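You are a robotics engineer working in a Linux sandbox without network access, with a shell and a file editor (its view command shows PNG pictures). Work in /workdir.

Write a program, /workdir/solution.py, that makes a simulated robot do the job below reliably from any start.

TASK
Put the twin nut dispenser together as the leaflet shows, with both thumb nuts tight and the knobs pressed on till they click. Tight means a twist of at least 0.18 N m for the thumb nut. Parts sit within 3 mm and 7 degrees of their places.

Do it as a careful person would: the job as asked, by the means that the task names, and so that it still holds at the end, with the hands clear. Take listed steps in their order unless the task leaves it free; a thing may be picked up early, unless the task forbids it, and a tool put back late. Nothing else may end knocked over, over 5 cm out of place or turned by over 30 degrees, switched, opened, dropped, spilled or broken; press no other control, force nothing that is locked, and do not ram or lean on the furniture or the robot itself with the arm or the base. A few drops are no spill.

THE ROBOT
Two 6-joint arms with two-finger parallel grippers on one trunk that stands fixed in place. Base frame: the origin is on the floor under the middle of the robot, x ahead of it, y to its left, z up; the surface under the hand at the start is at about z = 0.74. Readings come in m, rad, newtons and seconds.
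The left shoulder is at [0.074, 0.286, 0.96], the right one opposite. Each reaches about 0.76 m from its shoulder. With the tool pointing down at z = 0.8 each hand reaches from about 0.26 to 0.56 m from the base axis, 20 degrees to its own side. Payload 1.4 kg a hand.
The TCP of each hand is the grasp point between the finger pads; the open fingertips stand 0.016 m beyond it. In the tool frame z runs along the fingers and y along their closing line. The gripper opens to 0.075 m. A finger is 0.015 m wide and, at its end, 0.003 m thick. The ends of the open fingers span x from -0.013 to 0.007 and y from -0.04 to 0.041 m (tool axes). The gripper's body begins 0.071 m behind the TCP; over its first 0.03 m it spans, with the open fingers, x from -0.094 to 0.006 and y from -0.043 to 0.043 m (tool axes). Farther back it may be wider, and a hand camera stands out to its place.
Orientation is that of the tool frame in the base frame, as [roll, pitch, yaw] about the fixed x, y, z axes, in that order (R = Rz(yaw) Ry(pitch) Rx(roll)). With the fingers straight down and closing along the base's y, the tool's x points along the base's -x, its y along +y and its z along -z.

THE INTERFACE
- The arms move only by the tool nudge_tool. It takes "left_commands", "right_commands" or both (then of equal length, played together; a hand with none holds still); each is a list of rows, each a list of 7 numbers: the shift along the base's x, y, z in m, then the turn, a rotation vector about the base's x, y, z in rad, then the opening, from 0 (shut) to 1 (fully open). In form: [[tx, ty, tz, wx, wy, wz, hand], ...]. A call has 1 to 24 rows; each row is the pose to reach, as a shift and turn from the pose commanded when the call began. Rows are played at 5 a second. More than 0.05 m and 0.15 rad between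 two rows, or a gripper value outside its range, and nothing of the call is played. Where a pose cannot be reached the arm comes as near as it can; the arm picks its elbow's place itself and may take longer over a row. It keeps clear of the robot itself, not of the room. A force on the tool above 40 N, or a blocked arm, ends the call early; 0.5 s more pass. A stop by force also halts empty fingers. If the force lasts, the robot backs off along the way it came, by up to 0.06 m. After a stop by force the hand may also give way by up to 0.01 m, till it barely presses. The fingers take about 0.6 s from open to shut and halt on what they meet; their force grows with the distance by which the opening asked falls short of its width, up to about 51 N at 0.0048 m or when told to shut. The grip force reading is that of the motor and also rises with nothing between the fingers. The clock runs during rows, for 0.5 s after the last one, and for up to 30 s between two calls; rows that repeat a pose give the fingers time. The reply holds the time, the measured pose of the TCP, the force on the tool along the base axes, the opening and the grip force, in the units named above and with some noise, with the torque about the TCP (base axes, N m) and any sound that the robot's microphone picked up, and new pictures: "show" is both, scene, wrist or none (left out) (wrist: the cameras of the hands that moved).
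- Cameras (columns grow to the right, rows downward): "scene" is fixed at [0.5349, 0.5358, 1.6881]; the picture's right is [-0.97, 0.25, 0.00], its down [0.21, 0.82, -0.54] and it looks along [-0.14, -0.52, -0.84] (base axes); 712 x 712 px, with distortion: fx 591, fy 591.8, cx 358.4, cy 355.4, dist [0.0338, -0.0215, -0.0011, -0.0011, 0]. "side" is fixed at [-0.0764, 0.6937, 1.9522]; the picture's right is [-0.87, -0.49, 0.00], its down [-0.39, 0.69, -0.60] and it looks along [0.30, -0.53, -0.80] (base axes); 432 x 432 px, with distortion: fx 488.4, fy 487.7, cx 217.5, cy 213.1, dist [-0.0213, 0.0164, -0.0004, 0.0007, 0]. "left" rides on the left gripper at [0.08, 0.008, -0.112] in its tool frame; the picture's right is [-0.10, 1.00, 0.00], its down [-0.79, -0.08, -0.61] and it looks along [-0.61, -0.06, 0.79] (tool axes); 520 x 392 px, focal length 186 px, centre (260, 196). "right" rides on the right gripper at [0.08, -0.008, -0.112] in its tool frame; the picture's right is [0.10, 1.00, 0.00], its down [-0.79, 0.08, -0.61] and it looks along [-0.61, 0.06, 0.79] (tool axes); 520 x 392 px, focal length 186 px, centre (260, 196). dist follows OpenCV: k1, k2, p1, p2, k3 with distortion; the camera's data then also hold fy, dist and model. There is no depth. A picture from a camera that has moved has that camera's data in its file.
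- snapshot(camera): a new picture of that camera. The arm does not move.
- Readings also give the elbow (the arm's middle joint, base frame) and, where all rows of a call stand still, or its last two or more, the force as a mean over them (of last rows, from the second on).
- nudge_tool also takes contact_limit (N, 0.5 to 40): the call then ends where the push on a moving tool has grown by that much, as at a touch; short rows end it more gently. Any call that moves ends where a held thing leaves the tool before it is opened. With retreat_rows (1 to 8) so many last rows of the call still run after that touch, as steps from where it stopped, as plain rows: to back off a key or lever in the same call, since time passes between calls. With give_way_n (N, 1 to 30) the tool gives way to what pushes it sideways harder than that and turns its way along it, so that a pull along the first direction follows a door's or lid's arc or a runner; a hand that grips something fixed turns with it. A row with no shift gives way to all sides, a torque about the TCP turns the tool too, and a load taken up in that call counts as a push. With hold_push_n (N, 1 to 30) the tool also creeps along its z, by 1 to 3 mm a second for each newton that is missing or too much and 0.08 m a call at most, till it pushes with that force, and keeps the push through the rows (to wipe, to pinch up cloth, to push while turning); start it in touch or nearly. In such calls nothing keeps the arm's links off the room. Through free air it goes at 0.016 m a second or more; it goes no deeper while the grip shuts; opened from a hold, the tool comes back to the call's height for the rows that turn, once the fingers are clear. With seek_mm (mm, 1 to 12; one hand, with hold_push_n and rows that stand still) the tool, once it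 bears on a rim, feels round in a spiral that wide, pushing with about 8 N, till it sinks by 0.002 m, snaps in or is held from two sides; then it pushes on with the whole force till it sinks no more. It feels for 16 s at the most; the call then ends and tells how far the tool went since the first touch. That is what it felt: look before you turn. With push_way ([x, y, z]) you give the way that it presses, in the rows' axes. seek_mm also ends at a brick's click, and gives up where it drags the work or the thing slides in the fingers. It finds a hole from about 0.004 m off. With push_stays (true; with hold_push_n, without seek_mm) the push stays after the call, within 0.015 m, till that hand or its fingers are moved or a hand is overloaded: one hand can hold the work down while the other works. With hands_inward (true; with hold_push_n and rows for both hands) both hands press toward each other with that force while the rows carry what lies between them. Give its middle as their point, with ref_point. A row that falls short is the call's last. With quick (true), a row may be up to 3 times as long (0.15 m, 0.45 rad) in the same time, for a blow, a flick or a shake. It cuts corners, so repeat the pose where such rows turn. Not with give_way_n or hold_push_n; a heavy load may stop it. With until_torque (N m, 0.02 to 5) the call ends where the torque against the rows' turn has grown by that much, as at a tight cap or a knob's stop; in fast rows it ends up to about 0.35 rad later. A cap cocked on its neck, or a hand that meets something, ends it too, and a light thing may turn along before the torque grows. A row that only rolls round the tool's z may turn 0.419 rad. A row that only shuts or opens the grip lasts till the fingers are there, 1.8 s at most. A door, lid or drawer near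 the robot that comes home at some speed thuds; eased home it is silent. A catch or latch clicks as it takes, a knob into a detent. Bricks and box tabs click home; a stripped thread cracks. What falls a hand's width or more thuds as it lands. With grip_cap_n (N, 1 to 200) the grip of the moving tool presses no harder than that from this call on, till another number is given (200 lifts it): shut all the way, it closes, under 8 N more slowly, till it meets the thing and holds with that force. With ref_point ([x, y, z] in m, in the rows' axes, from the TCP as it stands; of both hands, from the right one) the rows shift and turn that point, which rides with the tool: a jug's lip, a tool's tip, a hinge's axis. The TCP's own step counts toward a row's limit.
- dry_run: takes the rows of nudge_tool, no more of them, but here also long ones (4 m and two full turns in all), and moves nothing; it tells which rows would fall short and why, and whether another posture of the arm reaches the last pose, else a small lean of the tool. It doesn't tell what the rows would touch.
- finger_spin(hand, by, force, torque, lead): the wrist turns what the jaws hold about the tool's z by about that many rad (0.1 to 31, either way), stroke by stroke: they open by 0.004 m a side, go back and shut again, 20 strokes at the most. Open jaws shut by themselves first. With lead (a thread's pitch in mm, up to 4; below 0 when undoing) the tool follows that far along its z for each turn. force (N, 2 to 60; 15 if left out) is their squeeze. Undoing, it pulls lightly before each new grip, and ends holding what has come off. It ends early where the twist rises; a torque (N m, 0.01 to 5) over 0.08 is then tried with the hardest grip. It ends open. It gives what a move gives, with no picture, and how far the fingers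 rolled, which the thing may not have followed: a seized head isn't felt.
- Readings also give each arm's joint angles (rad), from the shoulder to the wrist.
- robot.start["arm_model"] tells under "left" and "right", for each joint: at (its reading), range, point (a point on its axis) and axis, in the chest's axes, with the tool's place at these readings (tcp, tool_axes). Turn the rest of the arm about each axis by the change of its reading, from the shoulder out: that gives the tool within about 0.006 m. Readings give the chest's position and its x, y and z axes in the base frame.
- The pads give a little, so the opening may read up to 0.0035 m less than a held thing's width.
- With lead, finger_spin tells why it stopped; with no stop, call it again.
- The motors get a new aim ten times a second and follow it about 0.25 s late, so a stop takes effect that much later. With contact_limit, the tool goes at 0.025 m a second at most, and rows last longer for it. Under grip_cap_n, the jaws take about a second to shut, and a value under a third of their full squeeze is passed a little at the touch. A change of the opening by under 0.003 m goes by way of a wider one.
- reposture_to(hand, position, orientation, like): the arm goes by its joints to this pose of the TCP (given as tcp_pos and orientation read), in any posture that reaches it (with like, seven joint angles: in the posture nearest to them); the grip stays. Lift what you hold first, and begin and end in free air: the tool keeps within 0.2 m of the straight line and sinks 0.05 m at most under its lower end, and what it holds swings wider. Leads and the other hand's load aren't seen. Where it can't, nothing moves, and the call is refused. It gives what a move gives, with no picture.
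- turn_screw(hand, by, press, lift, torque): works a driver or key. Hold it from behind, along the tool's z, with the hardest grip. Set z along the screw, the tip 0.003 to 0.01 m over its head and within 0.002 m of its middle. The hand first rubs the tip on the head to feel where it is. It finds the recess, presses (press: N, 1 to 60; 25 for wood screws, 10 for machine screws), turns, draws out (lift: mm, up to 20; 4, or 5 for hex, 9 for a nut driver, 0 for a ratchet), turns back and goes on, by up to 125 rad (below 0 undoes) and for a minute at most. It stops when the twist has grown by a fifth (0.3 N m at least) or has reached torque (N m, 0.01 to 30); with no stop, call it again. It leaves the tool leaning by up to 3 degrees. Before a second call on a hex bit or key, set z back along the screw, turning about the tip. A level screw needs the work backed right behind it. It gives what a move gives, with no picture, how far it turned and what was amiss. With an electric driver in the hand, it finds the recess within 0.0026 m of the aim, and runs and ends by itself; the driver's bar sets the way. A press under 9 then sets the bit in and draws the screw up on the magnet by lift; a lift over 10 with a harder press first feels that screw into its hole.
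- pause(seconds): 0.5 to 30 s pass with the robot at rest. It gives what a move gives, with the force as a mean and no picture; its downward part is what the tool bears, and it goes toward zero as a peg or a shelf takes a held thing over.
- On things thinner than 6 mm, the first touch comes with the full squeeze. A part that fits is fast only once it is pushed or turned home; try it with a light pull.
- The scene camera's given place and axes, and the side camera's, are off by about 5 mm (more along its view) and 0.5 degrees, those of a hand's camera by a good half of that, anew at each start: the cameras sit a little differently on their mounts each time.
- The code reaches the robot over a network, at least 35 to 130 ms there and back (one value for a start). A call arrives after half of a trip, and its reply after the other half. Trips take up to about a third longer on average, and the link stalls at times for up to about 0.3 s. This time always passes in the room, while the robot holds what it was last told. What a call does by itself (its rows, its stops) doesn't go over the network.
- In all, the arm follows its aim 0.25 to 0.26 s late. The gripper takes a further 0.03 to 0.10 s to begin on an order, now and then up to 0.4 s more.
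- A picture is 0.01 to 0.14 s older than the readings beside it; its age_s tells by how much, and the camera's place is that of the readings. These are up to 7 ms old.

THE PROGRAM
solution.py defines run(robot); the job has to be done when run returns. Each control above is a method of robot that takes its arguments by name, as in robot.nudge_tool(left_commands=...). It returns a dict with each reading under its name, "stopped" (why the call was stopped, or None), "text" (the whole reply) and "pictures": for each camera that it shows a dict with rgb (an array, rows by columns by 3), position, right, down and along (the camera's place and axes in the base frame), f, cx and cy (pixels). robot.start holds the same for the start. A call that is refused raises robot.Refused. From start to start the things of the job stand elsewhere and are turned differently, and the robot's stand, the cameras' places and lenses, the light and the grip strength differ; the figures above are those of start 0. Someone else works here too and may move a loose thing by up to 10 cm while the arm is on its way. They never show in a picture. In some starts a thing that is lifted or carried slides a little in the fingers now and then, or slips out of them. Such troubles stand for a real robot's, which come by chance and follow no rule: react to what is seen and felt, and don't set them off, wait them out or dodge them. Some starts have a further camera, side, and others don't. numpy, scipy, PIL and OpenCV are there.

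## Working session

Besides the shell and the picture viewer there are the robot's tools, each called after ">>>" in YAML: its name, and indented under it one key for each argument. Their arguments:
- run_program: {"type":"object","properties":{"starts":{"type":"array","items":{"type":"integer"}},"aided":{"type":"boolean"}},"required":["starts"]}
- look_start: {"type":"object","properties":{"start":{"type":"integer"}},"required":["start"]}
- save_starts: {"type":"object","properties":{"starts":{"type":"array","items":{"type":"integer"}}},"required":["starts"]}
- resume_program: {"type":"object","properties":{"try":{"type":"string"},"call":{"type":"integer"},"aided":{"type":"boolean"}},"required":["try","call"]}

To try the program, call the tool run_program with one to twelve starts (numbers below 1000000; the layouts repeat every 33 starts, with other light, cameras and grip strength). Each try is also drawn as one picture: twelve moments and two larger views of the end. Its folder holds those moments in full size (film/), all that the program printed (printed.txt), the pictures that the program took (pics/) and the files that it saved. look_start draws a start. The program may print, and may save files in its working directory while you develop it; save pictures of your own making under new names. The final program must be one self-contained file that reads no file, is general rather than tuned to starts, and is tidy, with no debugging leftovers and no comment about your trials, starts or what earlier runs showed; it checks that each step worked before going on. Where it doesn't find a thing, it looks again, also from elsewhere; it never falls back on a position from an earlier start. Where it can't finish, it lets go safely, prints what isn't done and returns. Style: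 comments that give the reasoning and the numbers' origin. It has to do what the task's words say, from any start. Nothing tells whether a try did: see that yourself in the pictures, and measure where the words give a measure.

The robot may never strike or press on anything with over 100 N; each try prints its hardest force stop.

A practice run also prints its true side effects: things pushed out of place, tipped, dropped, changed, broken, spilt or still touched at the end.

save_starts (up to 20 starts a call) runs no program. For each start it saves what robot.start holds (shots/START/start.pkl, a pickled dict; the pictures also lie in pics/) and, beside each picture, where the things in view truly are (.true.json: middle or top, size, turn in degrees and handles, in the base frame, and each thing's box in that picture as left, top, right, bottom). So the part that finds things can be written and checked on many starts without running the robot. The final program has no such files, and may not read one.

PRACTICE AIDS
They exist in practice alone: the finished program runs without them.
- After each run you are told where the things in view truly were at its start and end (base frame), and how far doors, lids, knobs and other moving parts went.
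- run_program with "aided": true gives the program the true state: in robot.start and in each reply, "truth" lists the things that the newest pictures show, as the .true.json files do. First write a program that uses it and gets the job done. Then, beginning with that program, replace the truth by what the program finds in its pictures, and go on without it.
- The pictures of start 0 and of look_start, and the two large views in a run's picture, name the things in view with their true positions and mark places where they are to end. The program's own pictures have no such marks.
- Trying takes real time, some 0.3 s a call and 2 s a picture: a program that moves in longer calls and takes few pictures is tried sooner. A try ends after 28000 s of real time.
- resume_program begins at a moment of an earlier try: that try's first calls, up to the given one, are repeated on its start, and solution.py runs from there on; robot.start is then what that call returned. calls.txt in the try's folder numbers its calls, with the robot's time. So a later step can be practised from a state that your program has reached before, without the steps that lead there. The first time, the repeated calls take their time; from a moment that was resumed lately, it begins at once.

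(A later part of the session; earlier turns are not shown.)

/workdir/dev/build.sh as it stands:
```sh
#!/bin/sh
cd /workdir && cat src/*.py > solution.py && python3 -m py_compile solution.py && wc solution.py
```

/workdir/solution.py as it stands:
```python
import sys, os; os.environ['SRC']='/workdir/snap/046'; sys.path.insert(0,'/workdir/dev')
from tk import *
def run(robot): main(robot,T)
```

```bash
cd /workdir; mkdir -p snap/047 && cp src/*.py snap/047/; dev/build.sh; cp solution.py snap/solution_047.py; awk 'length>124' solution.py | wc -l; sed -n '/def lean/,/def leave/p;/def check_upright/,/def advance/p' solution.py
```

```text
  2774  19295 147780 solution.py
0
def leaning(first, last, step=6, **how):
    return [Grip(tilt=tilt, **how) for tilt in range(first, last + 1, step)]


LID_GRIPS = leaning(-6, 66, tip=13.5, width=35.2) + leaning(-6, 66, tip=13.5, width=13, yaw=0)
TICKET_GRIPS = (leaning(-30, 66, tip=24, width=54)
                + [g for yaw in (0, 180) for g in leaning(0, 66, tip=28, width=3.4, yaw=yaw, clumsy=0.5)])
GRIPS = {
    # The stand is held by the plate, once that is screwed on.
    STAND: [g for yaw in (0, 180) for g in leaning(-12, 48, tip=POST_TOP - 4, width=54, yaw=yaw)]
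    + [g for yaw in (90, -90) for g in leaning(-12, 48, tip=POST_TOP, width=62.4, yaw=yaw)],
    CUP: leaning(-6, 60, tip=27, width=54),
    # With a finger in each square hole, the plate hangs in balance and the camera sees both studs.
    PLATE: leaning(-6, 54, tip=2, width=62.4) + leaning(-6, 48, tip=2, width=54, yaw=0, clumsy=5),
    NUT: leaning(0, 54, tip=3.5, width=24.6),
    HOUSING: leaning(-6, 66, tip=44, width=58) + leaning(48, 60, tip=46, width=58, y=-14, clumsy=1)
    + [g for x in (-16, 16) for g in leaning(-6, 66, tip=44, width=48, yaw=0, x=x, clumsy=1)],
    # By the two upper vanes: the lower ones leave the fingers no room in the housing.
    WHEEL: leaning(-6, 54, tip=7, width=21.7, gap=8) + leaning(-6, 54, tip=7, width=21.7, gap=8, yaw=-90),
    # Unless the tool leans well over, the knob hides from the camera the shaft that it has to go on.
    KNOB: leaning(-30, 12, tip=3.5, width=28.5, clumsy=5) + leaning(18, 18, tip=3.5, width=28.5, clumsy=0.8)
    + leaning(24, 54, tip=3.5, width=28.5),
    # From a tool that leans far over, the camera no longer has the hopper's foot in view.
    HOPPER: leaning(-6, 48, tip=88, width=55.3, yaw=0) + leaning(54, 54, tip=88, width=55.3, yaw=0, clumsy=2)
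    + leaning(60, 78, tip=88, width=55.3, yaw=0, clumsy=8)
    + [g for x in (-41.5, 41.5) for first, last, clumsy in ((-6, 48, 0.5), (54, 66, 8))
       for g in leaning(first, last, tip=88, width=2.5, x=x, gap=12, clumsy=clumsy)],
    RED_LID: LID_GRIPS, GREEN_LID: LID_GRIPS, RED_TICKET: TICKET_GRIPS, GREEN_TICKET: TICKET_GRIPS}
# Held by its near end, a hopper reaches farthest.
RAKE_GRIPS = leaning(30, 72, tip=88, width=55.3, yaw=0, x=-26)
# Grips (tip, width, y) for each way of lying toppled, from either side. A hopper on its broad side is too wide for that.
RESCUES = {kind: [g for rest, (tip, width, y) in zip(TOPPLED[kind], places) for yaw in (90, -90) if width
                  for g in leaning(-54, 54, 12, tip=tip, width=width, y=y, yaw=yaw, rest=rest, clumsy=12)]
           for kind, places in {CUP: [(15, 53, -12), (24, 47.5, 0)], KNOB: [(5, 28.5, 3), (5, 28.5, 0)],
                                NUT: [(3.5, 24.6, -1.7), (3.5, 24.6, -2.5), (1.5, 24.6, 0)],
                                HOUSING: [(14, 58, -13), (19, 48, -5), (22, 58, 0)], HOPPER: [(0, 0, 0), (55, 55.3, -25)],
                                **dict.fromkeys(TICKETS, [(-0.5, 54, -9), (-0.5, 54, 9)])}.items()}
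# A lid on its back is pinched at its raised edge to be turned over; by its plug, it can only be moved.
RESCUES.update(dict.fromkeys(LIDS, [
    g for yaw in (0, 180) for g in
    leaning(-48, 48, 12, tip=37, width=11.8, y=8, yaw=yaw, gap=8, rest=lying(RED_LID, 90), clumsy=np.inf)
    + leaning(-36, 36, 12, tip=20, width=49.5, yaw=yaw, gap=5, rest=lying(RED_LID, 180), clumsy=np.inf)]))


def likenesses(kind):
    """The turns about its z that leave a part as it was."""
    return hinge(2, np.arange(0, 2 * np.pi - 0.01, kind.period or 15 * DEG))


def grip_costs(room, grips, poses, shifts, release):
    """For each grip, the cost of holding a part at the best of these like poses and at shifts from it, and that pose."""
    costs = np.full((len(grips), len(poses)), np.inf)
    widths = np.array([g.ajar if release else g.opening for g in grips])
    for width in set(widths):
        rows = np.flatnonzero(widths == width)
        tools = np.array([poses @ grips[k].T for k in rows])
        costs[rows] = posture_cost(room, tools.reshape(-1, 4, 4), [0 * EZ, *shifts], width).reshape(len(rows), -1)
    return costs.min(1), poses[costs.argmin(1)]


# ------------------------------------------------------------------ carrying

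HOVER = 0.018


class Seat:
    """Where a part belongs on its support, and how far (mm) it travels there after it could first touch.
    The support is a body, the seat of one, or None for the table, over which the part may have to be drawn by drag."""

    def __init__(self, kind, support, local, entry=0, drag=None):
        self.kind, self.support, self.local, self.entry, self.drag, self.body = kind, support, local, entry * MM, drag, None

    @property
    def parent(self):
        return getattr(self.support, "body", None) or self.support

    def pose(self):
        return self.parent.pose() @ self.local if self.parent else self.local

    def shifts(self):
        """Where else the hand has to be able to take the part."""
        if self.parent:
            return [(self.entry + HOVER) * self.pose()[:3, 2]]
        return [0.035 * EZ] + ([] if self.drag is None else [self.drag / 2, self.drag])

    def offset(self, body):
        return step_of(inverse(self.pose()) @ body.pose())

    def tilt(self, body):
        """How far the body leans out of true; a wheel may turn on its shaft."""
        return norm(self.offset(body)[[3, 5] if self.kind is WHEEL else [3, 4]])


def free_spots(world, others, shape, taboo):
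    """Places on the table, spread before the two arms, where a footprint has room between the others (a tree of points).
    taboo is a point and a distance to keep from it."""
    x0, x1, y0, y1 = world.table
    front = max(x0, 0.19) - shape[:, 0].min() + 0.015
    grid = np.mgrid[front:0.6:0.015, max(y0 + 0.1, -0.6):min(y1 - 0.1, 0.6):0.015].reshape(2, -1).T
    points = grid[:, None] + shape
    free = others.query(points, distance_upper_bound=0.06)[0].min(1)
    if taboo:
        free = np.minimum(free, np.linalg.norm(points - taboo[0][:2], axis=2).min(1) - taboo[1])
    spots = []
    for wish in (0.36, 0), (0.27, 0), (0.36, 0.16), (0.36, -0.16), (0.42, 0.35), (0.42, -0.35), (0.52, 0.2), (0.52, -0.2):
        cost = np.linalg.norm(grid - wish, axis=1) / 0.1 + 2 * ramp(free, 0.06, 0.014) + 99 * (free < 0.014)
        if cost.min() < 9 and all(norm(grid[cost.argmin()] - spot) > 0.04 for spot in spots):
            spots.append(grid[cost.argmin()])
    return spots


class Carriage:
    """Plans how a part gets to its seat: by which arm and grip, and where it is put down to be taken anew."""

    def __init__(self, world, body, shunned=(), grips=None):
        self.world, self.body, self.place = world, body, Seat(body.kind, None, body.pose())
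        self.grips = grips or GRIPS[body.kind] + RESCUES.get(body.kind, []) * body.fallen
        self.holds = [(arm, grip) for arm in world.arms.values() for grip in self.grips]
        self.own = np.array([grip.cost + 0.4 * shunned.count((body, arm, grip)) for arm, grip in self.holds])
        self.taking, self.here = self.suppose().costs(self.place)

    def suppose(self, without=(), extra=()):
        """From now on the costs are those without some bodies, and with extra shapes."""
        self.rooms = [Room(self.world, arm, [self.body, *without], extra, other_arm=False)
                      for arm in self.world.arms.values()]
        return self

    def costs(self, seat):
        """For each hold, the cost of taking the part from a seat or bringing it there, and its best like pose."""
        pose, kind = seat.pose(), self.body.kind
        tables = [grip_costs(room, self.grips, pose @ likenesses(kind), seat.shifts(), bool(seat.parent))
                  for room in self.rooms]
        costs, poses = (np.concatenate(column) for column in zip(*tables))
        if seat.parent:
            costs += [grip.clumsy for _, grip in self.holds]
        elif pose[2, 2] < 0.9 and seat is not self.place:
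            costs += 1
        if any(norm(b.middle() - apply(pose, kind.middle)) < 0.012 for b in self.world.bodies if b is not self.body):
            costs += np.inf
        return costs, poses

    def ease(self, *seats):
        return sum(self.costs(seat)[0].min() for seat in seats)

    def direct(self, seat):
        return (self.taking + self.own + self.costs(seat)[0]).min()

    def stations(self, taboo=None, toppled=False):
        """Seats on the table; a part that has fallen may have to be turned over in steps."""
        kind, seats = self.body.kind, []
        others = KDTree(np.vstack([footprint(b.kind, b.pose()) for b in self.world.bodies if b is not self.body]))
        # With a finger under it, a lid is let go of aslant, and drops flat.
        for rest in rests(kind, toppled) + [lying(kind, 45)] * (toppled and kind in LIDS):
            period = kind.period if abs(rest[2, 2]) > 0.9 else 2 * np.pi
            for T in hinge(2, np.arange(0, period - 0.01 if period else 0.1, 30 * DEG)) @ rest:
                spots = free_spots(self.world, others, footprint(kind, T), taboo)
                seats += [Seat(kind, None, shifted(T, (x, y, TABLE))) for x, y in spots[:8 if rest[2, 2] > 0.9 else 3]]
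        return seats

    def first_leg(self, goals, detour=np.inf, pockets=()):
        """The first leg of the best way to one of the goals: its cost, arm and grip, the like pose to take the part
        at, the one to bring it to, and that seat. detour is the cost of putting it down at a station on the way."""
        seats, tables = list(goals), [self.costs(seat) for seat in goals]
        costs = np.array([table[0] for table in tables])
        # Of several goals, those are better that leave more ways to take the part again.
        onward = np.minimum(costs, 3).mean(1)
        onward -= onward.min()
        # A part that is taken up from its side hangs badly in the fingers, so it had better be stood up first.
        rash = 12 * self.body.toppled()
        if (self.taking + self.own + costs).min() + rash > detour + 0.5 and np.isfinite(self.taking).any():
            seats += [*pockets, *self.stations(toppled=self.body.toppled())]
            tables += [self.costs(seat) for seat in seats[len(goals):]]
            costs, onward = np.array([table[0] for table in tables]), np.r_[onward, [np.inf] * (len(seats) - len(goals))]
            for _ in range(3):
                onward = np.minimum(onward, detour + (costs + self.own + (costs + onward[:, None]).min(0)).min(1))
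        total = self.taking + self.own + costs + onward[:, None]
        total[:len(goals)] += rash
        i, k = np.unravel_index(total.argmin(), total.shape)
        return total[i, k], *self.holds[k], self.here[k], tables[i][1][k], seats[i]


# ------------------------------------------------------------------ moving

# Commands stay inside the joints' ranges, and short of the straight elbow.
COMMANDS = np.maximum(LIMITS[:, 0] + 0.004, (-9, -9, 0.28, -9, -9, -9)), LIMITS[:, 1] - 0.004
# The joints' turn (rad) in one row at the usual speed.
PACE = np.array([0.1, 0.1, 0.13, 0.16, 0.16, 0.16])
# The most that a joint is taken to sag (rad): should the hand be blocked instead, that pushes with about 10 N.
SAG = np.array([0.06, 0.07, 0.07, 0.15, 0.15, 0.15])
SUBSETS = [np.flatnonzero([k >> j & 1 for j in range(6)]) for k in range(1, 64)]


def row_lengths(arm, q, shift, turn):
    """The tool's steps between readings q, in rows that may shift and turn by so much."""
    tools = links(arm.side, q)[5]
    shifts = np.linalg.norm(np.diff(tools[:, :3, 3], axis=0), axis=1)
    turns = Rotation.from_matrix(tools[1:, :3, :3] @ tools[:-1, :3, :3].transpose(0, 2, 1)).magnitude()
    return np.maximum(shifts / shift, turns / turn)


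class Trouble(Exception):
    """A step did not work out."""


class Mover:
    """Moves the arms through readings, and keeps the world's picture up to date."""

    def __init__(self, robot, world):
        self.robot, self.world = robot, world
        self.reply, self.pictures, self.heard = robot.start, dict(robot.start["pictures"]), ""

    def send(self, commands, openings, **options):
        """One call that plays joint commands and openings, both given arm by arm."""
        rows = {arm.name + "_commands": self.rows(arm, commands[arm], openings[arm]).tolist() for arm in commands}
        try:
            self.reply = self.robot.nudge_tool(**rows, **options)
        except self.robot.Refused as refusal:
            raise Trouble("a move was refused (%s)" % refusal)
        self.world.read(self.reply)
        self.pictures = dict(self.reply.get("pictures") or {})
        self.heard += str(self.reply.get("heard", ""))
        for arm in commands:
            arm.command, arm.opening = commands[arm][-1], openings[arm][-1]
        if self.reply["stopped"] or "out of reach" in self.reply["text"]:
            self.world.read(self.robot.pause(seconds=0.5))
            for arm in commands:
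                arm.command, arm.astray, arm.balked = arm.q + arm.sag, True, (*arm.balked, arm.q)
            raise Trouble(self.reply["stopped"] or "the arm fell short")
        if any(arm.held and not arm.holds() for arm in commands):
            raise Trouble("the fingers are empty")

    @staticmethod
    def rows(arm, commands, openings):
        tools = links(arm.side, np.vstack([arm.command, *commands]))[5]
        steps = np.array([difference(T, tools[0]) for T in tools])
        for before, step in zip(steps, steps[1:]):
            # Past half a turn, the rotation vector has to grow on instead of flipping over.
            if before[3:] @ step[3:] < -4:
                step[3:] *= 1 - 2 * np.pi / norm(step[3:])
        return np.c_[steps[1:], np.clip(np.asarray(openings) / OPEN, 0, 1)]

    def play(self, arm, commands, openings=None, show="none", **options):
        """Plays joint commands, in as many calls as they need."""
        scale = 3 if options.get("quick") else 1
        openings = np.broadcast_to(arm.opening if openings is None else openings, len(commands))
        commands = np.vstack([arm.command, *np.clip(commands, *COMMANDS)])
        parts = np.ceil(row_lengths(arm, commands, 0.048 * scale, 0.146 * scale) + 1e-9).astype(int)
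        commands = np.vstack([np.linspace(a, b, n + 1)[1:] for a, b, n in zip(commands, commands[1:], parts)])
        openings = np.repeat(openings, parts)
        while len(commands):
            # Rotation vectors lie the farther apart the longer they are.
            turns = self.rows(arm, commands[:24], openings[:24])[:, 3:6]
            long = np.linalg.norm(np.diff(turns, axis=0), axis=1) > 0.149 * scale
            count = long.argmax() + 1 if long.any() else len(turns)
            if 8 < count < len(commands) < count + 3:
                count -= 3
            shown = show if count == len(commands) else "none"
            self.send({arm: commands[:count]}, {arm: openings[:count]}, show=shown, **options)
            commands, openings = commands[count:], openings[count:]

    @staticmethod
< truncated lines 264-504 >
...brought to its seat before it is let in,
# which is a little under half of what the seat and its chamfers catch; and the rounds of feeling for the seat,
# which are few where that is loose itself.
HANDLING = {STAND: (200,), CUP: (15, 1.0, 1.0, 3), PLATE: (38, 0.8, 0.8, 4), NUT: (30, 0.7, 0.7, 6),
            HOUSING: (25, 1.1, 1.1, 6), WHEEL: (18, 1.4, 0.8, 3), KNOB: (38, 0.8, 0.8, 3), HOPPER: (25, 1.1, 1.1, 4),
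            **dict.fromkeys(LIDS, (25, 1.2, 1.2, 3)), **dict.fromkeys(TICKETS, (10, 0.7, 0.9, 4))}
GAP = 4 * MM


class Hands(Eyes):
    def approach(self, arm, body, grip):
        """Brings the open fingers round a part, having seen from just above it that it is still there."""
        def above(margin):
            T = body.pose() @ grip.T
            top = apply(body.pose(), body.kind.mesh.points)[:, 2].max()
            return shifted(T, (max(top - apply(T, (0, 0, 0.016))[2], 0) + margin) * EZ + out)

        # One finger has to go in by the opening of a hopper that lies on its side, or under a leaning lid.
        out = 0.03 * body.pose()[:3, :3] @ grip.up * (body.toppled() and (body.kind in LIDS or grip.width < 3 * MM))
        self.use(arm)
        expected, lost = body.middle(), self.world.missing()
        self.travel(arm, above(0.025), grip.opening, show="wrist")
        quality = self.look(arm.name, body).get(body, 1)
        if quality < (0.25 if body.parent else 0.55 * credit(body.middle(), body.refuted)) and body.kind not in TICKETS:
            self.world.refute(body)
        if self.world.missing() != lost:
            self.world.discover(self.view, 0.55)
            raise Trouble("something has been moved")
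        if self.world.review(self.view, body) or norm(body.middle() - expected) > 0.02:
            raise Trouble("the %s lies otherwise than it seemed" % body.kind.name)
        goal = body.pose() @ grip.T
        for _ in range(2):
            self.line(arm, above(0.008))
            self.steer(arm, above(0.008), np.eye(4), spread((3, 2.5, 4), 4), tries=2)
            self.line(arm, shifted(goal, out), goal)
            self.steer(arm, goal, np.eye(4), spread((2, 3, 1.8), 3), tries=3)
            if norm((goal - arm.pose())[:3, 3]) < 8 * MM:
                return
        self.withdraw(arm)
        self.world.stir(body)
        arm.astray = True
        raise Trouble("the fingers do not get round the " + body.kind.name)

    def shut(self, arm, body, grip, harder=0):
        self.fingers(arm, 0, grip_cap_n=HANDLING[body.kind][0] + harder)
        if abs(arm.width - grip.width) > min(4 * MM, 0.6 * grip.width):
            self.world.stir(body)
            if not body.parent or arm.width < 0.3 * grip.width and body.kind not in TICKETS:
                self.world.refute(body)
            raise Trouble("the fingers missed the " + body.kind.name)

    def pick(self, arm, body, grip):
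        self.approach(arm, body, grip)
        self.shut(arm, body, grip, 0.6 * HANDLING[body.kind][0] * (body.toppled() and body.kind in (HOPPER, HOUSING)))
        body.source = body.parent and Seat(body.kind, body.parent, body.local, 10)
        self.world.take(arm, body, grip)
        # A hard grip flings what slips from it, so a light part is carried with little more than it needs.
        light = body.kind not in (PLATE, HOPPER) and not body.toppled() and not body.source
        self.line(arm, shifted(arm.pose(), 0.035 * (body.source.pose()[:3, 2] if body.source else EZ)), show="wrist",
                  **({"grip_cap_n": 11} if light else {}))
        self.watch(arm, 0.2)

    def watch(self, arm, slide, *others):
        """Looks at the held part, which may have slid a little."""
        self.world.stir(arm.held, slide)
        return self.look(arm.name, arm.held, *others).get(arm.held, 1)

    def let_go(self, arm, opening):
        """Opens the fingers once the arm has stopped pushing."""
        arm.held, arm.load = None, np.zeros(6)
        self.play(arm, [arm.q + arm.sag] * 2, [0, opening])
        # Fingers that still squeeze have caught something else between their roots, and would carry it off.
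        while arm.squeeze > 5 and arm.opening + MM < arm.width < OPEN - 4 * MM:
            self.fingers(arm, min(arm.width + 0.01, OPEN))

    def put_down(self, arm, pose):
        body = arm.held
        self.travel(arm, shifted(pose, 0.025 * EZ) @ inverse(body.local), show="wrist")
        self.watch(arm, 0.3)
        self.line(arm, shifted(pose, -3 * MM * EZ) @ inverse(body.local), speed=0.25, free=False)
        place = shifted(pose, (body.pose() - pose)[:3, 3] * (1, 1, 0))
        self.let_go(arm, arm.grip.ajar)
        self.world.lay(body, place, 3, 3)
        body.trust = self.world.SEEN
        self.withdraw(arm, show="wrist")
        if self.look(arm.name, body).get(body, 1) < 0.4:
            self.world.mislay(body)

    def draw(self, arm, body, pose, drag):
        """Sets the hopper in the hand over a body, at this pose, and draws the body over the table with it."""
        hopper, expected = arm.held, body.middle()
        self.travel(arm, shifted(pose, 0.035 * EZ) @ inverse(hopper.local), show="wrist")
        self.watch(arm, 0.3, body)
        pose = shifted(pose, (body.middle() - expected) * (1, 1, 0))
        for shift in 0.028 * EZ, *np.linspace(0 * drag, drag, 2 + int(norm(drag) / 0.04)):
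            self.line(arm, shifted(pose, shift) @ inverse(hopper.local), speed=0.3)
            self.steer(arm, shifted(pose, shift), hopper.local, spread((3, 3, 2), 3), tries=2)
        # The body trails at the hopper's wall.
        self.world.lay(body, shifted(body.pose(), drag * (1 - 0.015 / norm(drag))), 12, 0)
        self.line(arm, shifted(arm.pose(), 0.045 * EZ))

    @staticmethod
    def aim(arm, seat, height):
        """The tool's pose that holds its part this far out of the seat."""
        return seat.pose() @ frame(height * EZ) @ inverse(arm.held.local)

    def awry(self, arm, seat):
        """Whether the held part has swung so far between the pads that the hand has no room at this seat."""
        cost = posture_cost(Room(self.world, arm, other_arm=False), self.aim(arm, seat, 0)[None], [0 * EZ], arm.width)
        return norm(step_of(arm.held.local @ arm.grip.T)[3:]) > 12 * DEG and np.isinf(cost[0])

    @staticmethod
    def stroke(arm):
        """The joints' turns that take the held part a metre along its z. A joint that moves stops a little off its
        aim and spoils what it has been steered to, so as few take part as keep the stroke fairly straight.
        Upward, the shoulder does it alone."""
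        pose = arm.held.pose()
        J, weights = arm.steering(pose), np.array([1, 1, 30, 0.05, 0.05, 0.05])

        def plan(joints):
            A = J[:, joints] * weights[:, None]
            turn = np.linalg.solve(A.T @ A + 1e-4 * np.eye(len(joints)), A[2]) @ np.eye(6)[joints]
            turn /= (J @ turn)[2]
            scatter = (J[:2] - np.outer(J[:2] @ turn, J[2]))[:, joints] * SCATTER[joints]
            return norm(np.r_[scatter.ravel(), 2 * MM * J[:2] @ turn, 0.3 * MM * J[3:5] @ turn]), turn

        return min(map(plan, [[1]] if pose[2, 2] > 0.7 else SUBSETS), key=lambda entry: entry[0])[1]

    def line_up(self, arm, seat, stroke, aside):
        """Brings the held part to just before its seat, by eye, and gives the point that it is aimed at. One camera
        judges distance worst, so after a miss the part is brought aside (mm) along the line of sight."""
        kind = seat.kind
        x, y = HANDLING[kind][1:3]
        size = kind.radius / MM
        slack = spread((x, y, 1.8), np.array([min(1.5 / size, 0.035)] * 2 + [1.2 * y / size if kind.period else 0.3]) / DEG)
        sight = apply(inverse(seat.pose()), self.world.cameras[arm.name].pose()[:3, 3]) * (1, 1, 0)
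        mouth = frame(seat.entry * EZ + aside * MM * sight / norm(sight))
        self.line(arm, self.aim(arm, seat, seat.entry + GAP + 2 * MM), speed=0.3, grip_cap_n=HANDLING[kind][0])
        self.steer(arm, seat.pose() @ mouth, arm.held.local, 2 * slack, stroke, GAP, 2)
        for _ in range(3):
            self.watch(arm, 0.12, seat.parent)
            if self.steer(arm, seat.pose() @ mouth, arm.held.local, slack, stroke, GAP, 6) < 4 * MM:
                break
        return mouth[:2, 3]

    def rub(self, arm, seat, aim, depth, rounds, push=2.5):
        """Drags the held part round the aim in a widening spiral, with a light push (N), till it has sunk to this depth.
        After 6 rounds the spiral is 4 mm wide. A part with corners is also twisted to and fro."""
        J, stroke, t = arm.steering(arm.held.pose()), self.stroke(arm), np.arange(10 * rounds)[:, None]
        give = J / STIFFNESS
        turns = np.linalg.solve(give[:3] @ J[:3].T, give[:3])[:2]
        size, out, ahead = 0.15 + t / 70, np.c_[np.cos(0.8 * t), np.sin(0.8 * t)], np.c_[-np.sin(0.8 * t), np.cos(0.8 * t)]
        path = arm.q + (4 * MM * size * out + aim - seat.offset(arm.held)[:2]) @ turns
        # The commands lead by the joints' friction and the rim's. Joints that stand still are made ready to go down.
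        ways = np.clip(2 * ahead @ turns - 0.6 * np.sign(stroke) * (abs(stroke) > 0.7), -1, 1)
        lead, twist = ways * arm.band * (0.7 + 0.6 * size), 0.2 * np.sin(1.9 * t) * (seat.kind.period > 0)
        loads = 0.6 * push * size * ahead @ give[:2] - push * give[2] + twist * give[5]
        for commands in np.split(path + arm.sag + lead + loads, rounds):
            if seat.offset(arm.held)[2] > depth:
                self.play(arm, commands)
        return seat.offset(arm.held)[2] <= depth

    def enter(self, arm, seat, stroke, aim):
        """Lets the part into the mouth of its seat, and feels for it if the part comes down on the rim."""
        if norm(seat.offset(arm.held)[:2] - aim) > 6 * MM:
            return False
        self.follow(arm, [arm.q + stroke * (seat.entry - seat.offset(arm.held)[2] - 6 * MM)], 0.12, free=False)
        depth = max(seat.entry - 3.5 * MM, seat.offset(arm.held)[2] - 3 * MM)
        return self.rub(arm, seat, aim, depth, HANDLING[seat.kind][3])

    def sink(self, arm, seat):
        """Takes a part that has entered to the bottom of its seat."""
        for shake in False, True:
            if shake:
                self.rub(arm, seat, (0, 0), MM, 2, 3.5)
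            self.line(arm, self.aim(arm, seat, -3 * MM), speed=0.25, free=False, show="wrist")
            quality = self.watch(arm, 0.3, seat.parent)
            offset = seat.offset(arm.held)
            if offset[2] < 3 * MM:
                break
        # What is this far in and upright will drop the rest of the way.
        return (-4 * MM < offset[2] < max(3 * MM, seat.entry - 0.014) and norm(offset[:2]) < 4.5 * MM
                and seat.tilt(arm.held) < 12 * DEG and quality > 0.35)

    def press(self, arm, seat, aim):
        """Slides a knob along its shaft and presses till it clicks; from about 9 N on the stand would tip.
        The wheel has 3 mm of play behind it, so a knob that stops far short of that has met the shaft's end."""
        home = self.aim(arm, seat, -3 * MM)
        self.line(arm, home, speed=0.15, free=False)
        if not self.rub(arm, seat, aim, 2 * MM, HANDLING[KNOB][3]):
            return False
        # The knob only takes when it is square to the shaft, so it is rocked (degrees) as the push (N) grows.
        for push, *rock in (1.5, 0, 0), (3, 0, 0), (3, 3, 0), (3, -3, 0), (3, 0, 3), (3, 0, -3), (5, 0, 0):
            if "snap" in self.heard:
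                break
            # The shaft is 26 mm over the plate and its end 69 mm before the housing's back edge, so a level push
            # would tip the housing. It has to slope down by more than that ratio.
            J, up = arm.steering(arm.held.pose())[:3], seat.pose()[2, :3]
            arm.load = -push * (EZ + 0.5 * up) @ J / STIFFNESS
            goal = home @ arm.held.local @ turned(np.r_[rock, 0] * DEG) @ inverse(arm.held.local)
            self.line(arm, goal if np.isfinite(strain(*arm.solve(goal))) else home, speed=0.15, free=False)
        arm.load = np.zeros(6)
        return "snap" in self.heard

    def insert(self, arm, seat):
        body, arm.target, self.heard = arm.held, seat, ""
        self.travel(arm, self.aim(arm, seat, seat.entry + HOVER), show="wrist")
        self.watch(arm, 0.25, seat.parent)
        for aside in 0, 1.5, -1.5, 0, 3, -3:
            if not self.world.stand.trust:
                raise Trouble("the stand has been moved")
            if self.awry(arm, seat):
                raise Trouble("the %s has swung round in the fingers" % seat.kind.name)
            stroke = self.stroke(arm)
            aim = self.line_up(arm, seat, stroke, aside)
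            if self.enter(arm, seat, stroke, aim):
                if self.press(arm, seat, aim) if seat.kind is KNOB else self.sink(arm, seat):
                    break
            out = seat.entry + 0.012 - seat.offset(body)[2]
            self.line(arm, shifted(arm.pose(), out * seat.pose()[:3, 2]), speed=0.3, show="wrist")
            self.world.stir(seat.parent, 0.2)
            self.watch(arm, 0.6, seat.parent)
        else:
            raise Trouble("the %s does not go in" % seat.kind.name)
        self.leave(arm, seat)

    def lean(self, arm, body, seat):
        """How far a ticket leans in its slot. From where the hand has let go, the camera faces it too squarely to tell,
        so it looks from where a shift of the ticket's top shows the most."""
        poses = np.array([seat.pose() @ hinge(2, swing * DEG) @ Grip(tip, 0, tilt, y=-back).T for tip in (50, 90, 130)
                          for swing in range(-45, 46, 15) for tilt in (0, 15, 30, 45) for back in (50, 90, 130)])
        sight = apply(inverse(seat.pose() @ at(0, 0, 42)) @ poses, self.world.cameras[arm.name].local[:3, 3])
        room, blur = Room(self.world, arm), (sight ** 2).sum(1) / np.hypot(sight[:, 0], sight[:, 2])
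        costs = posture_cost(room, poses, [0 * EZ], OPEN) + 10 * blur
        costs += 5 * ramp(room.clearance(arm.solve(poses)[0], OPEN), 0.025, 0.005)
        self.travel(arm, poses[costs.argmin()], show="wrist")
        body.local, body.home = seat.local, None
        self.world.belief.forget(body, spread((1.2, 0.5, 0.3), (7, 0.5, 1)), seat.pose() @ at(0, 0, 5))
        self.look(arm.name, body)
        # The fit of an upright ticket leans back by 1.6 degrees.
        return abs(seat.offset(body)[3] + 1.6 * DEG)

    def leave(self, arm, seat):
    def check_upright(self, arm, body, seat):
        """Its slot lets a ticket tip by 9 degrees, and from 4.5 on it may slide that far. So such a ticket is put in
        anew; after two goes, the task's 7 degrees will do."""
        if body.kind in TICKETS and self.lean(arm, body, seat) > (4.5 if self.tipped.count(body) < 2 else 7) * DEG:
            self.tipped.append(body)
            raise Trouble("the %s leans in its slot" % body.kind.name)

    def advance(self, seats):
```

>>> run_program:
  starts: [412,413,414,415,416,417]
  aided: false

```text
start 412: the program ran to its end; ended at 960 s after 429 calls; force stops 0; side effects: none; picture: runs/047_start412/film.png
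truly, at the start (base frame, m): dispenser stand middle [0.493, -0.135, 0.795], turned -90.0 degrees; bridge plate middle [0.379, -0.091, 0.745], turned -96.0 degrees; catch cup middle [0.493, 0.128, 0.761], turned 3.0 degrees; wheel housing middle [0.364, 0.197, 0.771], turned 33.0 degrees; paddle wheel middle [0.504, 0.239, 0.758], turned -84.0 degrees; hopper middle [0.47, 0.347, 0.794], turned -136.0 degrees; red hopper lid middle [0.654, 0.21, 0.754], turned -137.0 degrees; red price ticket middle [0.623, -0.437, 0.769], turned -58.0 degrees; catch cup middle [0.292, -0.223, 0.761], turned -78.0 degrees; wheel housing middle [0.414, -0.51, 0.771], turned 91.0 degrees; paddle wheel middle [0.448, -0.324, 0.758], turned -76.0 degrees; hopper middle [0.548, -0.578, 0.794], turned -136.0 degrees; green hopper lid middle [0.349, -0.347, 0.754], turned 106.0 degrees; green price ticket middle [0.577, -0.364, 0.769], turned -58.0 degrees; thumb nut middle [0.353, 0.087, 0.748], turned -168.0 degrees; wheel knob middle [0.595, -0.233, 0.749], turned -162.0 degrees
truly, at the end (base frame, m): dispenser stand middle [0.493, -0.135, 0.795], turned -90.0 degrees; bridge plate middle [0.503, -0.135, 0.833], turned -90.0 degrees; catch cup middle [0.504, -0.089, 0.777], turned -27.0 degrees; wheel housing middle [0.503, -0.087, 0.846], turned 90.0 degrees; paddle wheel middle [0.495, -0.087, 0.864], turned -89.0 degrees; hopper middle [0.503, -0.088, 0.924], turned -90.0 degrees; red hopper lid middle [0.71, 0.191, 0.754], turned -56.0 degrees; red price ticket middle [0.623, -0.437, 0.769], turned -58.0 degrees; catch cup middle [0.503, -0.184, 0.777], turned -91.0 degrees; wheel housing middle [0.503, -0.183, 0.846], turned 90.0 degrees; paddle wheel middle [0.495, -0.183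, 0.864], turned -91.0 degrees; hopper middle [0.503, -0.183, 0.924], turned -90.0 degrees; green hopper lid middle [0.503, -0.183, 0.984], turned 90.0 degrees; green price ticket middle [0.577, -0.364, 0.769], turned -58.0 degrees; thumb nut middle [0.505, -0.253, 0.846], turned 109.0 degrees; wheel knob middle [0.463, -0.088, 0.864], turned 91.0 degrees
Setback: stopped in row 9 (left hand): the held thing left the tool; the commanded pose is now the measured one.
Setback: no grip takes the red lid to its place.
Setback: no grip takes the red lid to its place.
Setback: no grip takes the red lid to its place.
Setback: no grip takes the red lid to its place.
Setback: no grip takes the red lid to its place.
Setback: no grip takes the red lid to its place.
Setback: no grip takes the red lid to its place.
Setback: no grip takes the red lid to its place.
Setback: no grip takes the red lid to its place.
Not finished: no grip takes the red lid to its place. Still to do: red lid, red ticket, green ticket.

start 413: the program ran to its end; ended at 1173 s after 549 calls; force stops 0; side effects: none; picture: runs/047_start413/film.png
truly, at the start (base frame, m): dispenser stand middle [0.58, 0.032, 0.795], turned 74.0 degrees; bridge plate middle [0.431, 0.031, 0.745], turned -97.0 degrees; catch cup middle [0.698, 0.342, 0.761], turned -81.0 degrees; wheel housing middle [0.394, 0.336, 0.771], turned 151.0 degrees; paddle wheel middle [0.523, 0.306, 0.758], turned -96.0 degrees; hopper middle [0.528, 0.431, 0.794], turned -87.0 degrees; red hopper lid middle [0.411, 0.479, 0.754], turned 175.0 degrees; red price ticket middle [0.632, -0.285, 0.769], turned -83.0 degrees; catch cup middle [0.497, -0.202, 0.761], turned 33.0 degrees; wheel housing middle [0.394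, -0.246, 0.771], turned 166.0 degrees; paddle wheel middle [0.534, -0.278, 0.758], turned -96.0 degrees; hopper middle [0.692, -0.401, 0.794], turned 27.0 degrees; green hopper lid middle [0.396, -0.423, 0.754], turned -131.0 degrees; green price ticket middle [0.622, -0.2, 0.769], turned -83.0 degrees; thumb nut middle [0.649, 0.212, 0.748], turned -80.0 degrees; wheel knob middle [0.674, 0.552, 0.749], turned 67.0 degrees
truly, at the end (base frame, m): dispenser stand middle [0.456, 0.077, 0.795], turned -89.0 degrees; bridge plate middle [0.467, 0.077, 0.833], turned 91.0 degrees; catch cup middle [0.466, 0.03, 0.777], turned 114.0 degrees; wheel housing middle [0.466, 0.125, 0.846], turned 90.0 degrees; paddle wheel middle [0.457, 0.126, 0.864], turned -89.0 degrees; hopper middle [0.466, 0.125, 0.924], turned -90.0 degrees; red hopper lid middle [0.467, 0.125, 0.984], turned 90.0 degrees; red price ticket middle [0.41, 0.125, 0.777], turned -90.0 degrees; catch cup middle [0.468, 0.125, 0.777], turned -100.0 degrees; wheel housing middle [0.468, 0.029, 0.846], turned 89.0 degrees; paddle wheel middle [0.461, 0.028, 0.864], turned -91.0 degrees; hopper middle [0.468, 0.029, 0.924], turned 89.0 degrees; green hopper lid middle [0.468, 0.03, 0.984], turned -90.0 degrees; green price ticket middle [0.412, 0.029, 0.777], turned -89.0 degrees; thumb nut middle [0.469, -0.04, 0.846], turned 64.0 degrees; wheel knob middle [0.43, 0.029, 0.864], turned 89.0 degrees
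Setback: the red ticket leans in its slot.
The dispenser is put together.

start 414: the program ran to its end; ended at 1322 s after 582 calls; force stops 0; side effects: none; picture: runs/047_start414/film.png
truly, at the start (base frame, m): dispenser stand middle [0.425, 0.01, 0.795], turned -68.0 degrees; bridge plate middle [0.267, 0.012, 0.745], turned -89.0 degrees; catch cup middle [0.234, 0.325, 0.761], turned 132.0 degrees; wheel housing middle [0.271, 0.234, 0.771], turned -39.0 degrees; paddle wheel middle [0.352, 0.338, 0.758], turned -101.0 degrees; hopper middle [0.502, 0.395, 0.794], turned -81.0 degrees; red hopper lid middle [0.471, 0.259, 0.754], turned -56.0 degrees; red price ticket middle [0.498, -0.352, 0.769], turned -115.0 degrees; catch cup middle [0.23, -0.213, 0.761], turned -131.0 degrees; wheel housing middle [0.227, -0.328, 0.771], turned 50.0 degrees; paddle wheel middle [0.399, -0.215, 0.758], turned -55.0 degrees; hopper middle [0.436, -0.46, 0.794], turned 171.0 degrees; green hopper lid middle [0.316, -0.445, 0.754], turned -38.0 degrees; green price ticket middle [0.535, -0.274, 0.769], turned -115.0 degrees; thumb nut middle [0.199, 0.172, 0.748], turned 115.0 degrees; wheel knob middle [0.434, 0.41, 0.749], turned -169.0 degrees
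truly, at the end (base frame, m): dispenser stand middle [0.425, 0.01, 0.795], turned -68.0 degrees; bridge plate middle [0.437, 0.015, 0.833], turned 112.0 degrees; catch cup middle [0.417, 0.057, 0.777], turned 35.0 degrees; wheel housing middle [0.418, 0.059, 0.846], turned -68.0 degrees; paddle wheel middle [0.412, 0.057, 0.864], turned -68.0 degrees; hopper middle [0.418, 0.06, 0.924], turned -68.0 degrees; red hopper lid middle [0.418, 0.059, 0.984], turned -68.0 degrees; red price ticket middle [0.365, 0.037, 0.777], turned -68.0 degrees; catch cup middle [0.453, -0.03, 0.777], turned 132.0 degrees; wheel housing middle [0.456, -0.03, 0.846], turned -67.0 degrees; paddle wheel middle [0.449, -0.033, 0.864], turned -67.0 degrees; hopper middle [0.456, -0.029, 0.924], turned -67.0 degrees; green hopper lid middle [0.456, -0.028, 0.984], turned -67.0 degrees; green price ticket middle [0.401, -0.052, 0.777], turned -68.0 degrees; thumb nut middle [0.391, 0.123, 0.846], turned 142.0 degrees; wheel knob middle [0.42, -0.045, 0.864], turned 113.0 degrees
Setback: the paddle wheel sits askew.
Setback: the green ticket leans in its slot.
Setback: the green ticket leans in its slot.
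The dispenser is put together.

start 415: the program ran to its end; ended at 1133 s after 525 calls; force stops 0; side effects: none; picture: runs/047_start415/film.png
truly, at the start (base frame, m): dispenser stand middle [0.522, 0.27, 0.795], turned -82.0 degrees; bridge plate middle [0.399, 0.326, 0.745], turned -91.0 degrees; catch cup middle [0.426, 0.737, 0.761], turned 79.0 degrees; wheel housing middle [0.314, 0.349, 0.771], turned 176.0 degrees; paddle wheel middle [0.519, 0.595, 0.758], turned -87.0 degrees; hopper middle [0.345, 0.581, 0.794], turned 38.0 degrees; red hopper lid middle [0.69, 0.666, 0.754], turned 42.0 degrees; red price ticket middle [0.584, -0.024, 0.769], turned -69.0 degrees; catch cup middle [0.297, 0.147, 0.761], turned -86.0 degrees; wheel housing middle [0.669, -0.089, 0.771], turned 160.0 degrees; paddle wheel middle [0.328, 0.041, 0.758], turned -77.0 degrees; hopper middle [0.537, -0.145, 0.794], turned 134.0 degrees; green hopper lid middle [0.357, -0.057, 0.754], turned -47.0 degrees; green price ticket middle [0.554, 0.056, 0.769], turned -69.0 degrees; thumb nut middle [0.459, 0.526, 0.748], turned -26.0 degrees; wheel knob middle [0.323, 0.476, 0.749], turned -163.0 degrees
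truly, at the end (base frame, m): dispenser stand middle [0.522, 0.27, 0.795], turned -82.0 degrees; bridge plate middle [0.534, 0.272, 0.833], turned -82.0 degrees; catch cup middle [0.541, 0.223, 0.777], turned 27.0 degrees; wheel housing middle [0.527, 0.32, 0.846], turned 98.0 degrees; paddle wheel middle [0.531, 0.224, 0.864], turned -82.0 degrees; hopper middle [0.527, 0.32, 0.924], turned -82.0 degrees; red hopper lid middle [0.527, 0.32, 0.984], turned 98.0 degrees; red price ticket middle [0.471, 0.312, 0.777], turned -82.0 degrees; catch cup middle [0.528, 0.319, 0.777], turned -47.0 degrees; wheel housing middle [0.54, 0.225, 0.846], turned -81.0 degrees; paddle wheel middle [0.519, 0.319, 0.864], turned -81.0 degrees; hopper middle [0.541, 0.225, 0.924], turned -81.0 degrees; green hopper lid middle [0.541, 0.224, 0.984], turned 99.0 degrees; green price ticket middle [0.484, 0.217, 0.777], turned -82.0 degrees; thumb nut middle [0.517, 0.389, 0.846], turned -100.0 degrees; wheel knob middle [0.5, 0.219, 0.864], turned 98.0 degrees
Setback: the green ticket leans in its slot.
The dispenser is put together.

start 416: the program ran to its end; ended at 1039 s after 460 calls; force stops 0; side effects: none; picture: runs/047_start416/film.png
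truly, at the start (base frame, m): dispenser stand middle [0.474, 0.181, 0.795], turned 111.0 degrees; bridge plate middle [0.289, 0.15, 0.745], turned -106.0 degrees; catch cup middle [0.342, 0.384, 0.761], turned -58.0 degrees; wheel housing middle [0.277, 0.468, 0.771], turned -95.0 degrees; paddle wheel middle [0.436, 0.386, 0.758], turned -87.0 degrees; hopper middle [0.632, 0.458, 0.794], turned 56.0 degrees; red hopper lid middle [0.286, 0.581, 0.754], turned 37.0 degrees; red price ticket middle [0.566, -0.208, 0.769], turned -89.0 degrees; catch cup middle [0.466, -0.021, 0.761], turned 96.0 degrees; wheel housing middle [0.358, -0.209, 0.771], turned 164.0 degrees; paddle wheel middle [0.417, -0.14, 0.758], turned -90.0 degrees; hopper middle [0.473, -0.235, 0.794], turned 90.0 degrees; green hopper lid middle [0.437, -0.351, 0.754], turned 129.0 degrees; green price ticket middle [0.563, -0.122, 0.769], turned -89.0 degrees; thumb nut middle [0.404, 0.598, 0.748], turned 73.0 degrees; wheel knob middle [0.48, 0.507, 0.749], turned 124.0 degrees
truly, at the end (base frame, m): dispenser stand middle [0.413, 0.173, 0.795], turned -92.0 degrees; bridge plate middle [0.425, 0.172, 0.833], turned 88.0 degrees; catch cup middle [0.422, 0.124, 0.777], turned 73.0 degrees; wheel housing middle [0.423, 0.123, 0.846], turned -92.0 degrees; paddle wheel middle [0.414, 0.123, 0.864], turned -91.0 degrees; hopper middle [0.428, 0.22, 0.924], turned 88.0 degrees; red hopper lid middle [0.427, 0.22, 0.984], turned -92.0 degrees; red price ticket middle [0.369, 0.223, 0.777], turned -93.0 degrees; catch cup middle [0.426, 0.219, 0.777], turned -87.0 degrees; wheel housing middle [0.427, 0.22, 0.846], turned -91.0 degrees; paddle wheel middle [0.418, 0.22, 0.864], turned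 -90.0 degrees; hopper middle [0.422, 0.123, 0.924], turned 88.0 degrees; green hopper lid middle [0.423, 0.123, 0.984], turned -92.0 degrees; green price ticket middle [0.366, 0.127, 0.777], turned -92.0 degrees; thumb nut middle [0.419, 0.055, 0.846], turned 135.0 degrees; wheel knob middle [0.382, 0.124, 0.864], turned 89.0 degrees
Setback: something has been moved.
Setback: something has been moved.
The dispenser is put together.

start 417: the program ran to its end; ended at 1019 s after 473 calls; force stops 0; side effects: none; picture: runs/047_start417/film.png
truly, at the start (base frame, m): dispenser stand middle [0.511, -0.088, 0.795], turned -89.0 degrees; bridge plate middle [0.35, -0.033, 0.745], turned -95.0 degrees; catch cup middle [0.358, 0.159, 0.761], turned 39.0 degrees; wheel housing middle [0.583, 0.433, 0.771], turned 94.0 degrees; paddle wheel middle [0.422, 0.274, 0.758], turned -61.0 degrees; hopper middle [0.608, 0.332, 0.794], turned 126.0 degrees; red hopper lid middle [0.41, 0.375, 0.754], turned 149.0 degrees; red price ticket middle [0.712, -0.383, 0.769], turned -91.0 degrees; catch cup middle [0.342, -0.246, 0.761], turned -33.0 degrees; wheel housing middle [0.365, -0.356, 0.771], turned -100.0 degrees; paddle wheel middle [0.503, -0.345, 0.758], turned -52.0 degrees; hopper middle [0.623, -0.392, 0.794], turned -40.0 degrees; green hopper lid middle [0.302, -0.454, 0.754], turned 99.0 degrees; green price ticket middle [0.714, -0.297, 0.769], turned -91.0 degrees; thumb nut middle [0.581, 0.164, 0.748], turned 82.0 degrees; wheel knob middle [0.49, 0.125, 0.749], turned -6.0 degrees
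truly, at the end (base frame, m): dispenser stand middle [0.511, -0.088, 0.795], turned -89.0 degrees; bridge plate middle [0.522, -0.087, 0.833], turned -89.0 degrees; catch cup middle [0.521, -0.04, 0.777], turned 11.0 degrees; wheel housing middle [0.521, -0.039, 0.846], turned 90.0 degrees; paddle wheel middle [0.512, -0.039, 0.864], turned -90.0 degrees; hopper middle [0.522, -0.04, 0.924], turned 89.0 degrees; red hopper lid middle [0.522, -0.039, 0.984], turned 89.0 degrees; red price ticket middle [0.465, -0.04, 0.777], turned -88.0 degrees; catch cup middle [0.525, -0.136, 0.777], turned -31.0 degrees; wheel housing middle [0.523, -0.136, 0.846], turned -89.0 degrees; paddle wheel middle [0.515, -0.136, 0.864], turned -89.0 degrees; hopper middle [0.523, -0.136, 0.924], turned -89.0 degrees; green hopper lid middle [0.523, -0.137, 0.984], turned 91.0 degrees; green price ticket middle [0.467, -0.136, 0.777], turned -89.0 degrees; thumb nut middle [0.521, 0.03, 0.846], turned 33.0 degrees; wheel knob middle [0.484, -0.136, 0.864], turned -89.0 degrees
Setback: the paddle wheel lies otherwise than it seemed.
The dispenser is put together.
```

```bash
cd /workdir; cmp solution.py snap/solution_047.py && echo same; wc -l solution.py
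```

```text
same
2774 solution.py
```

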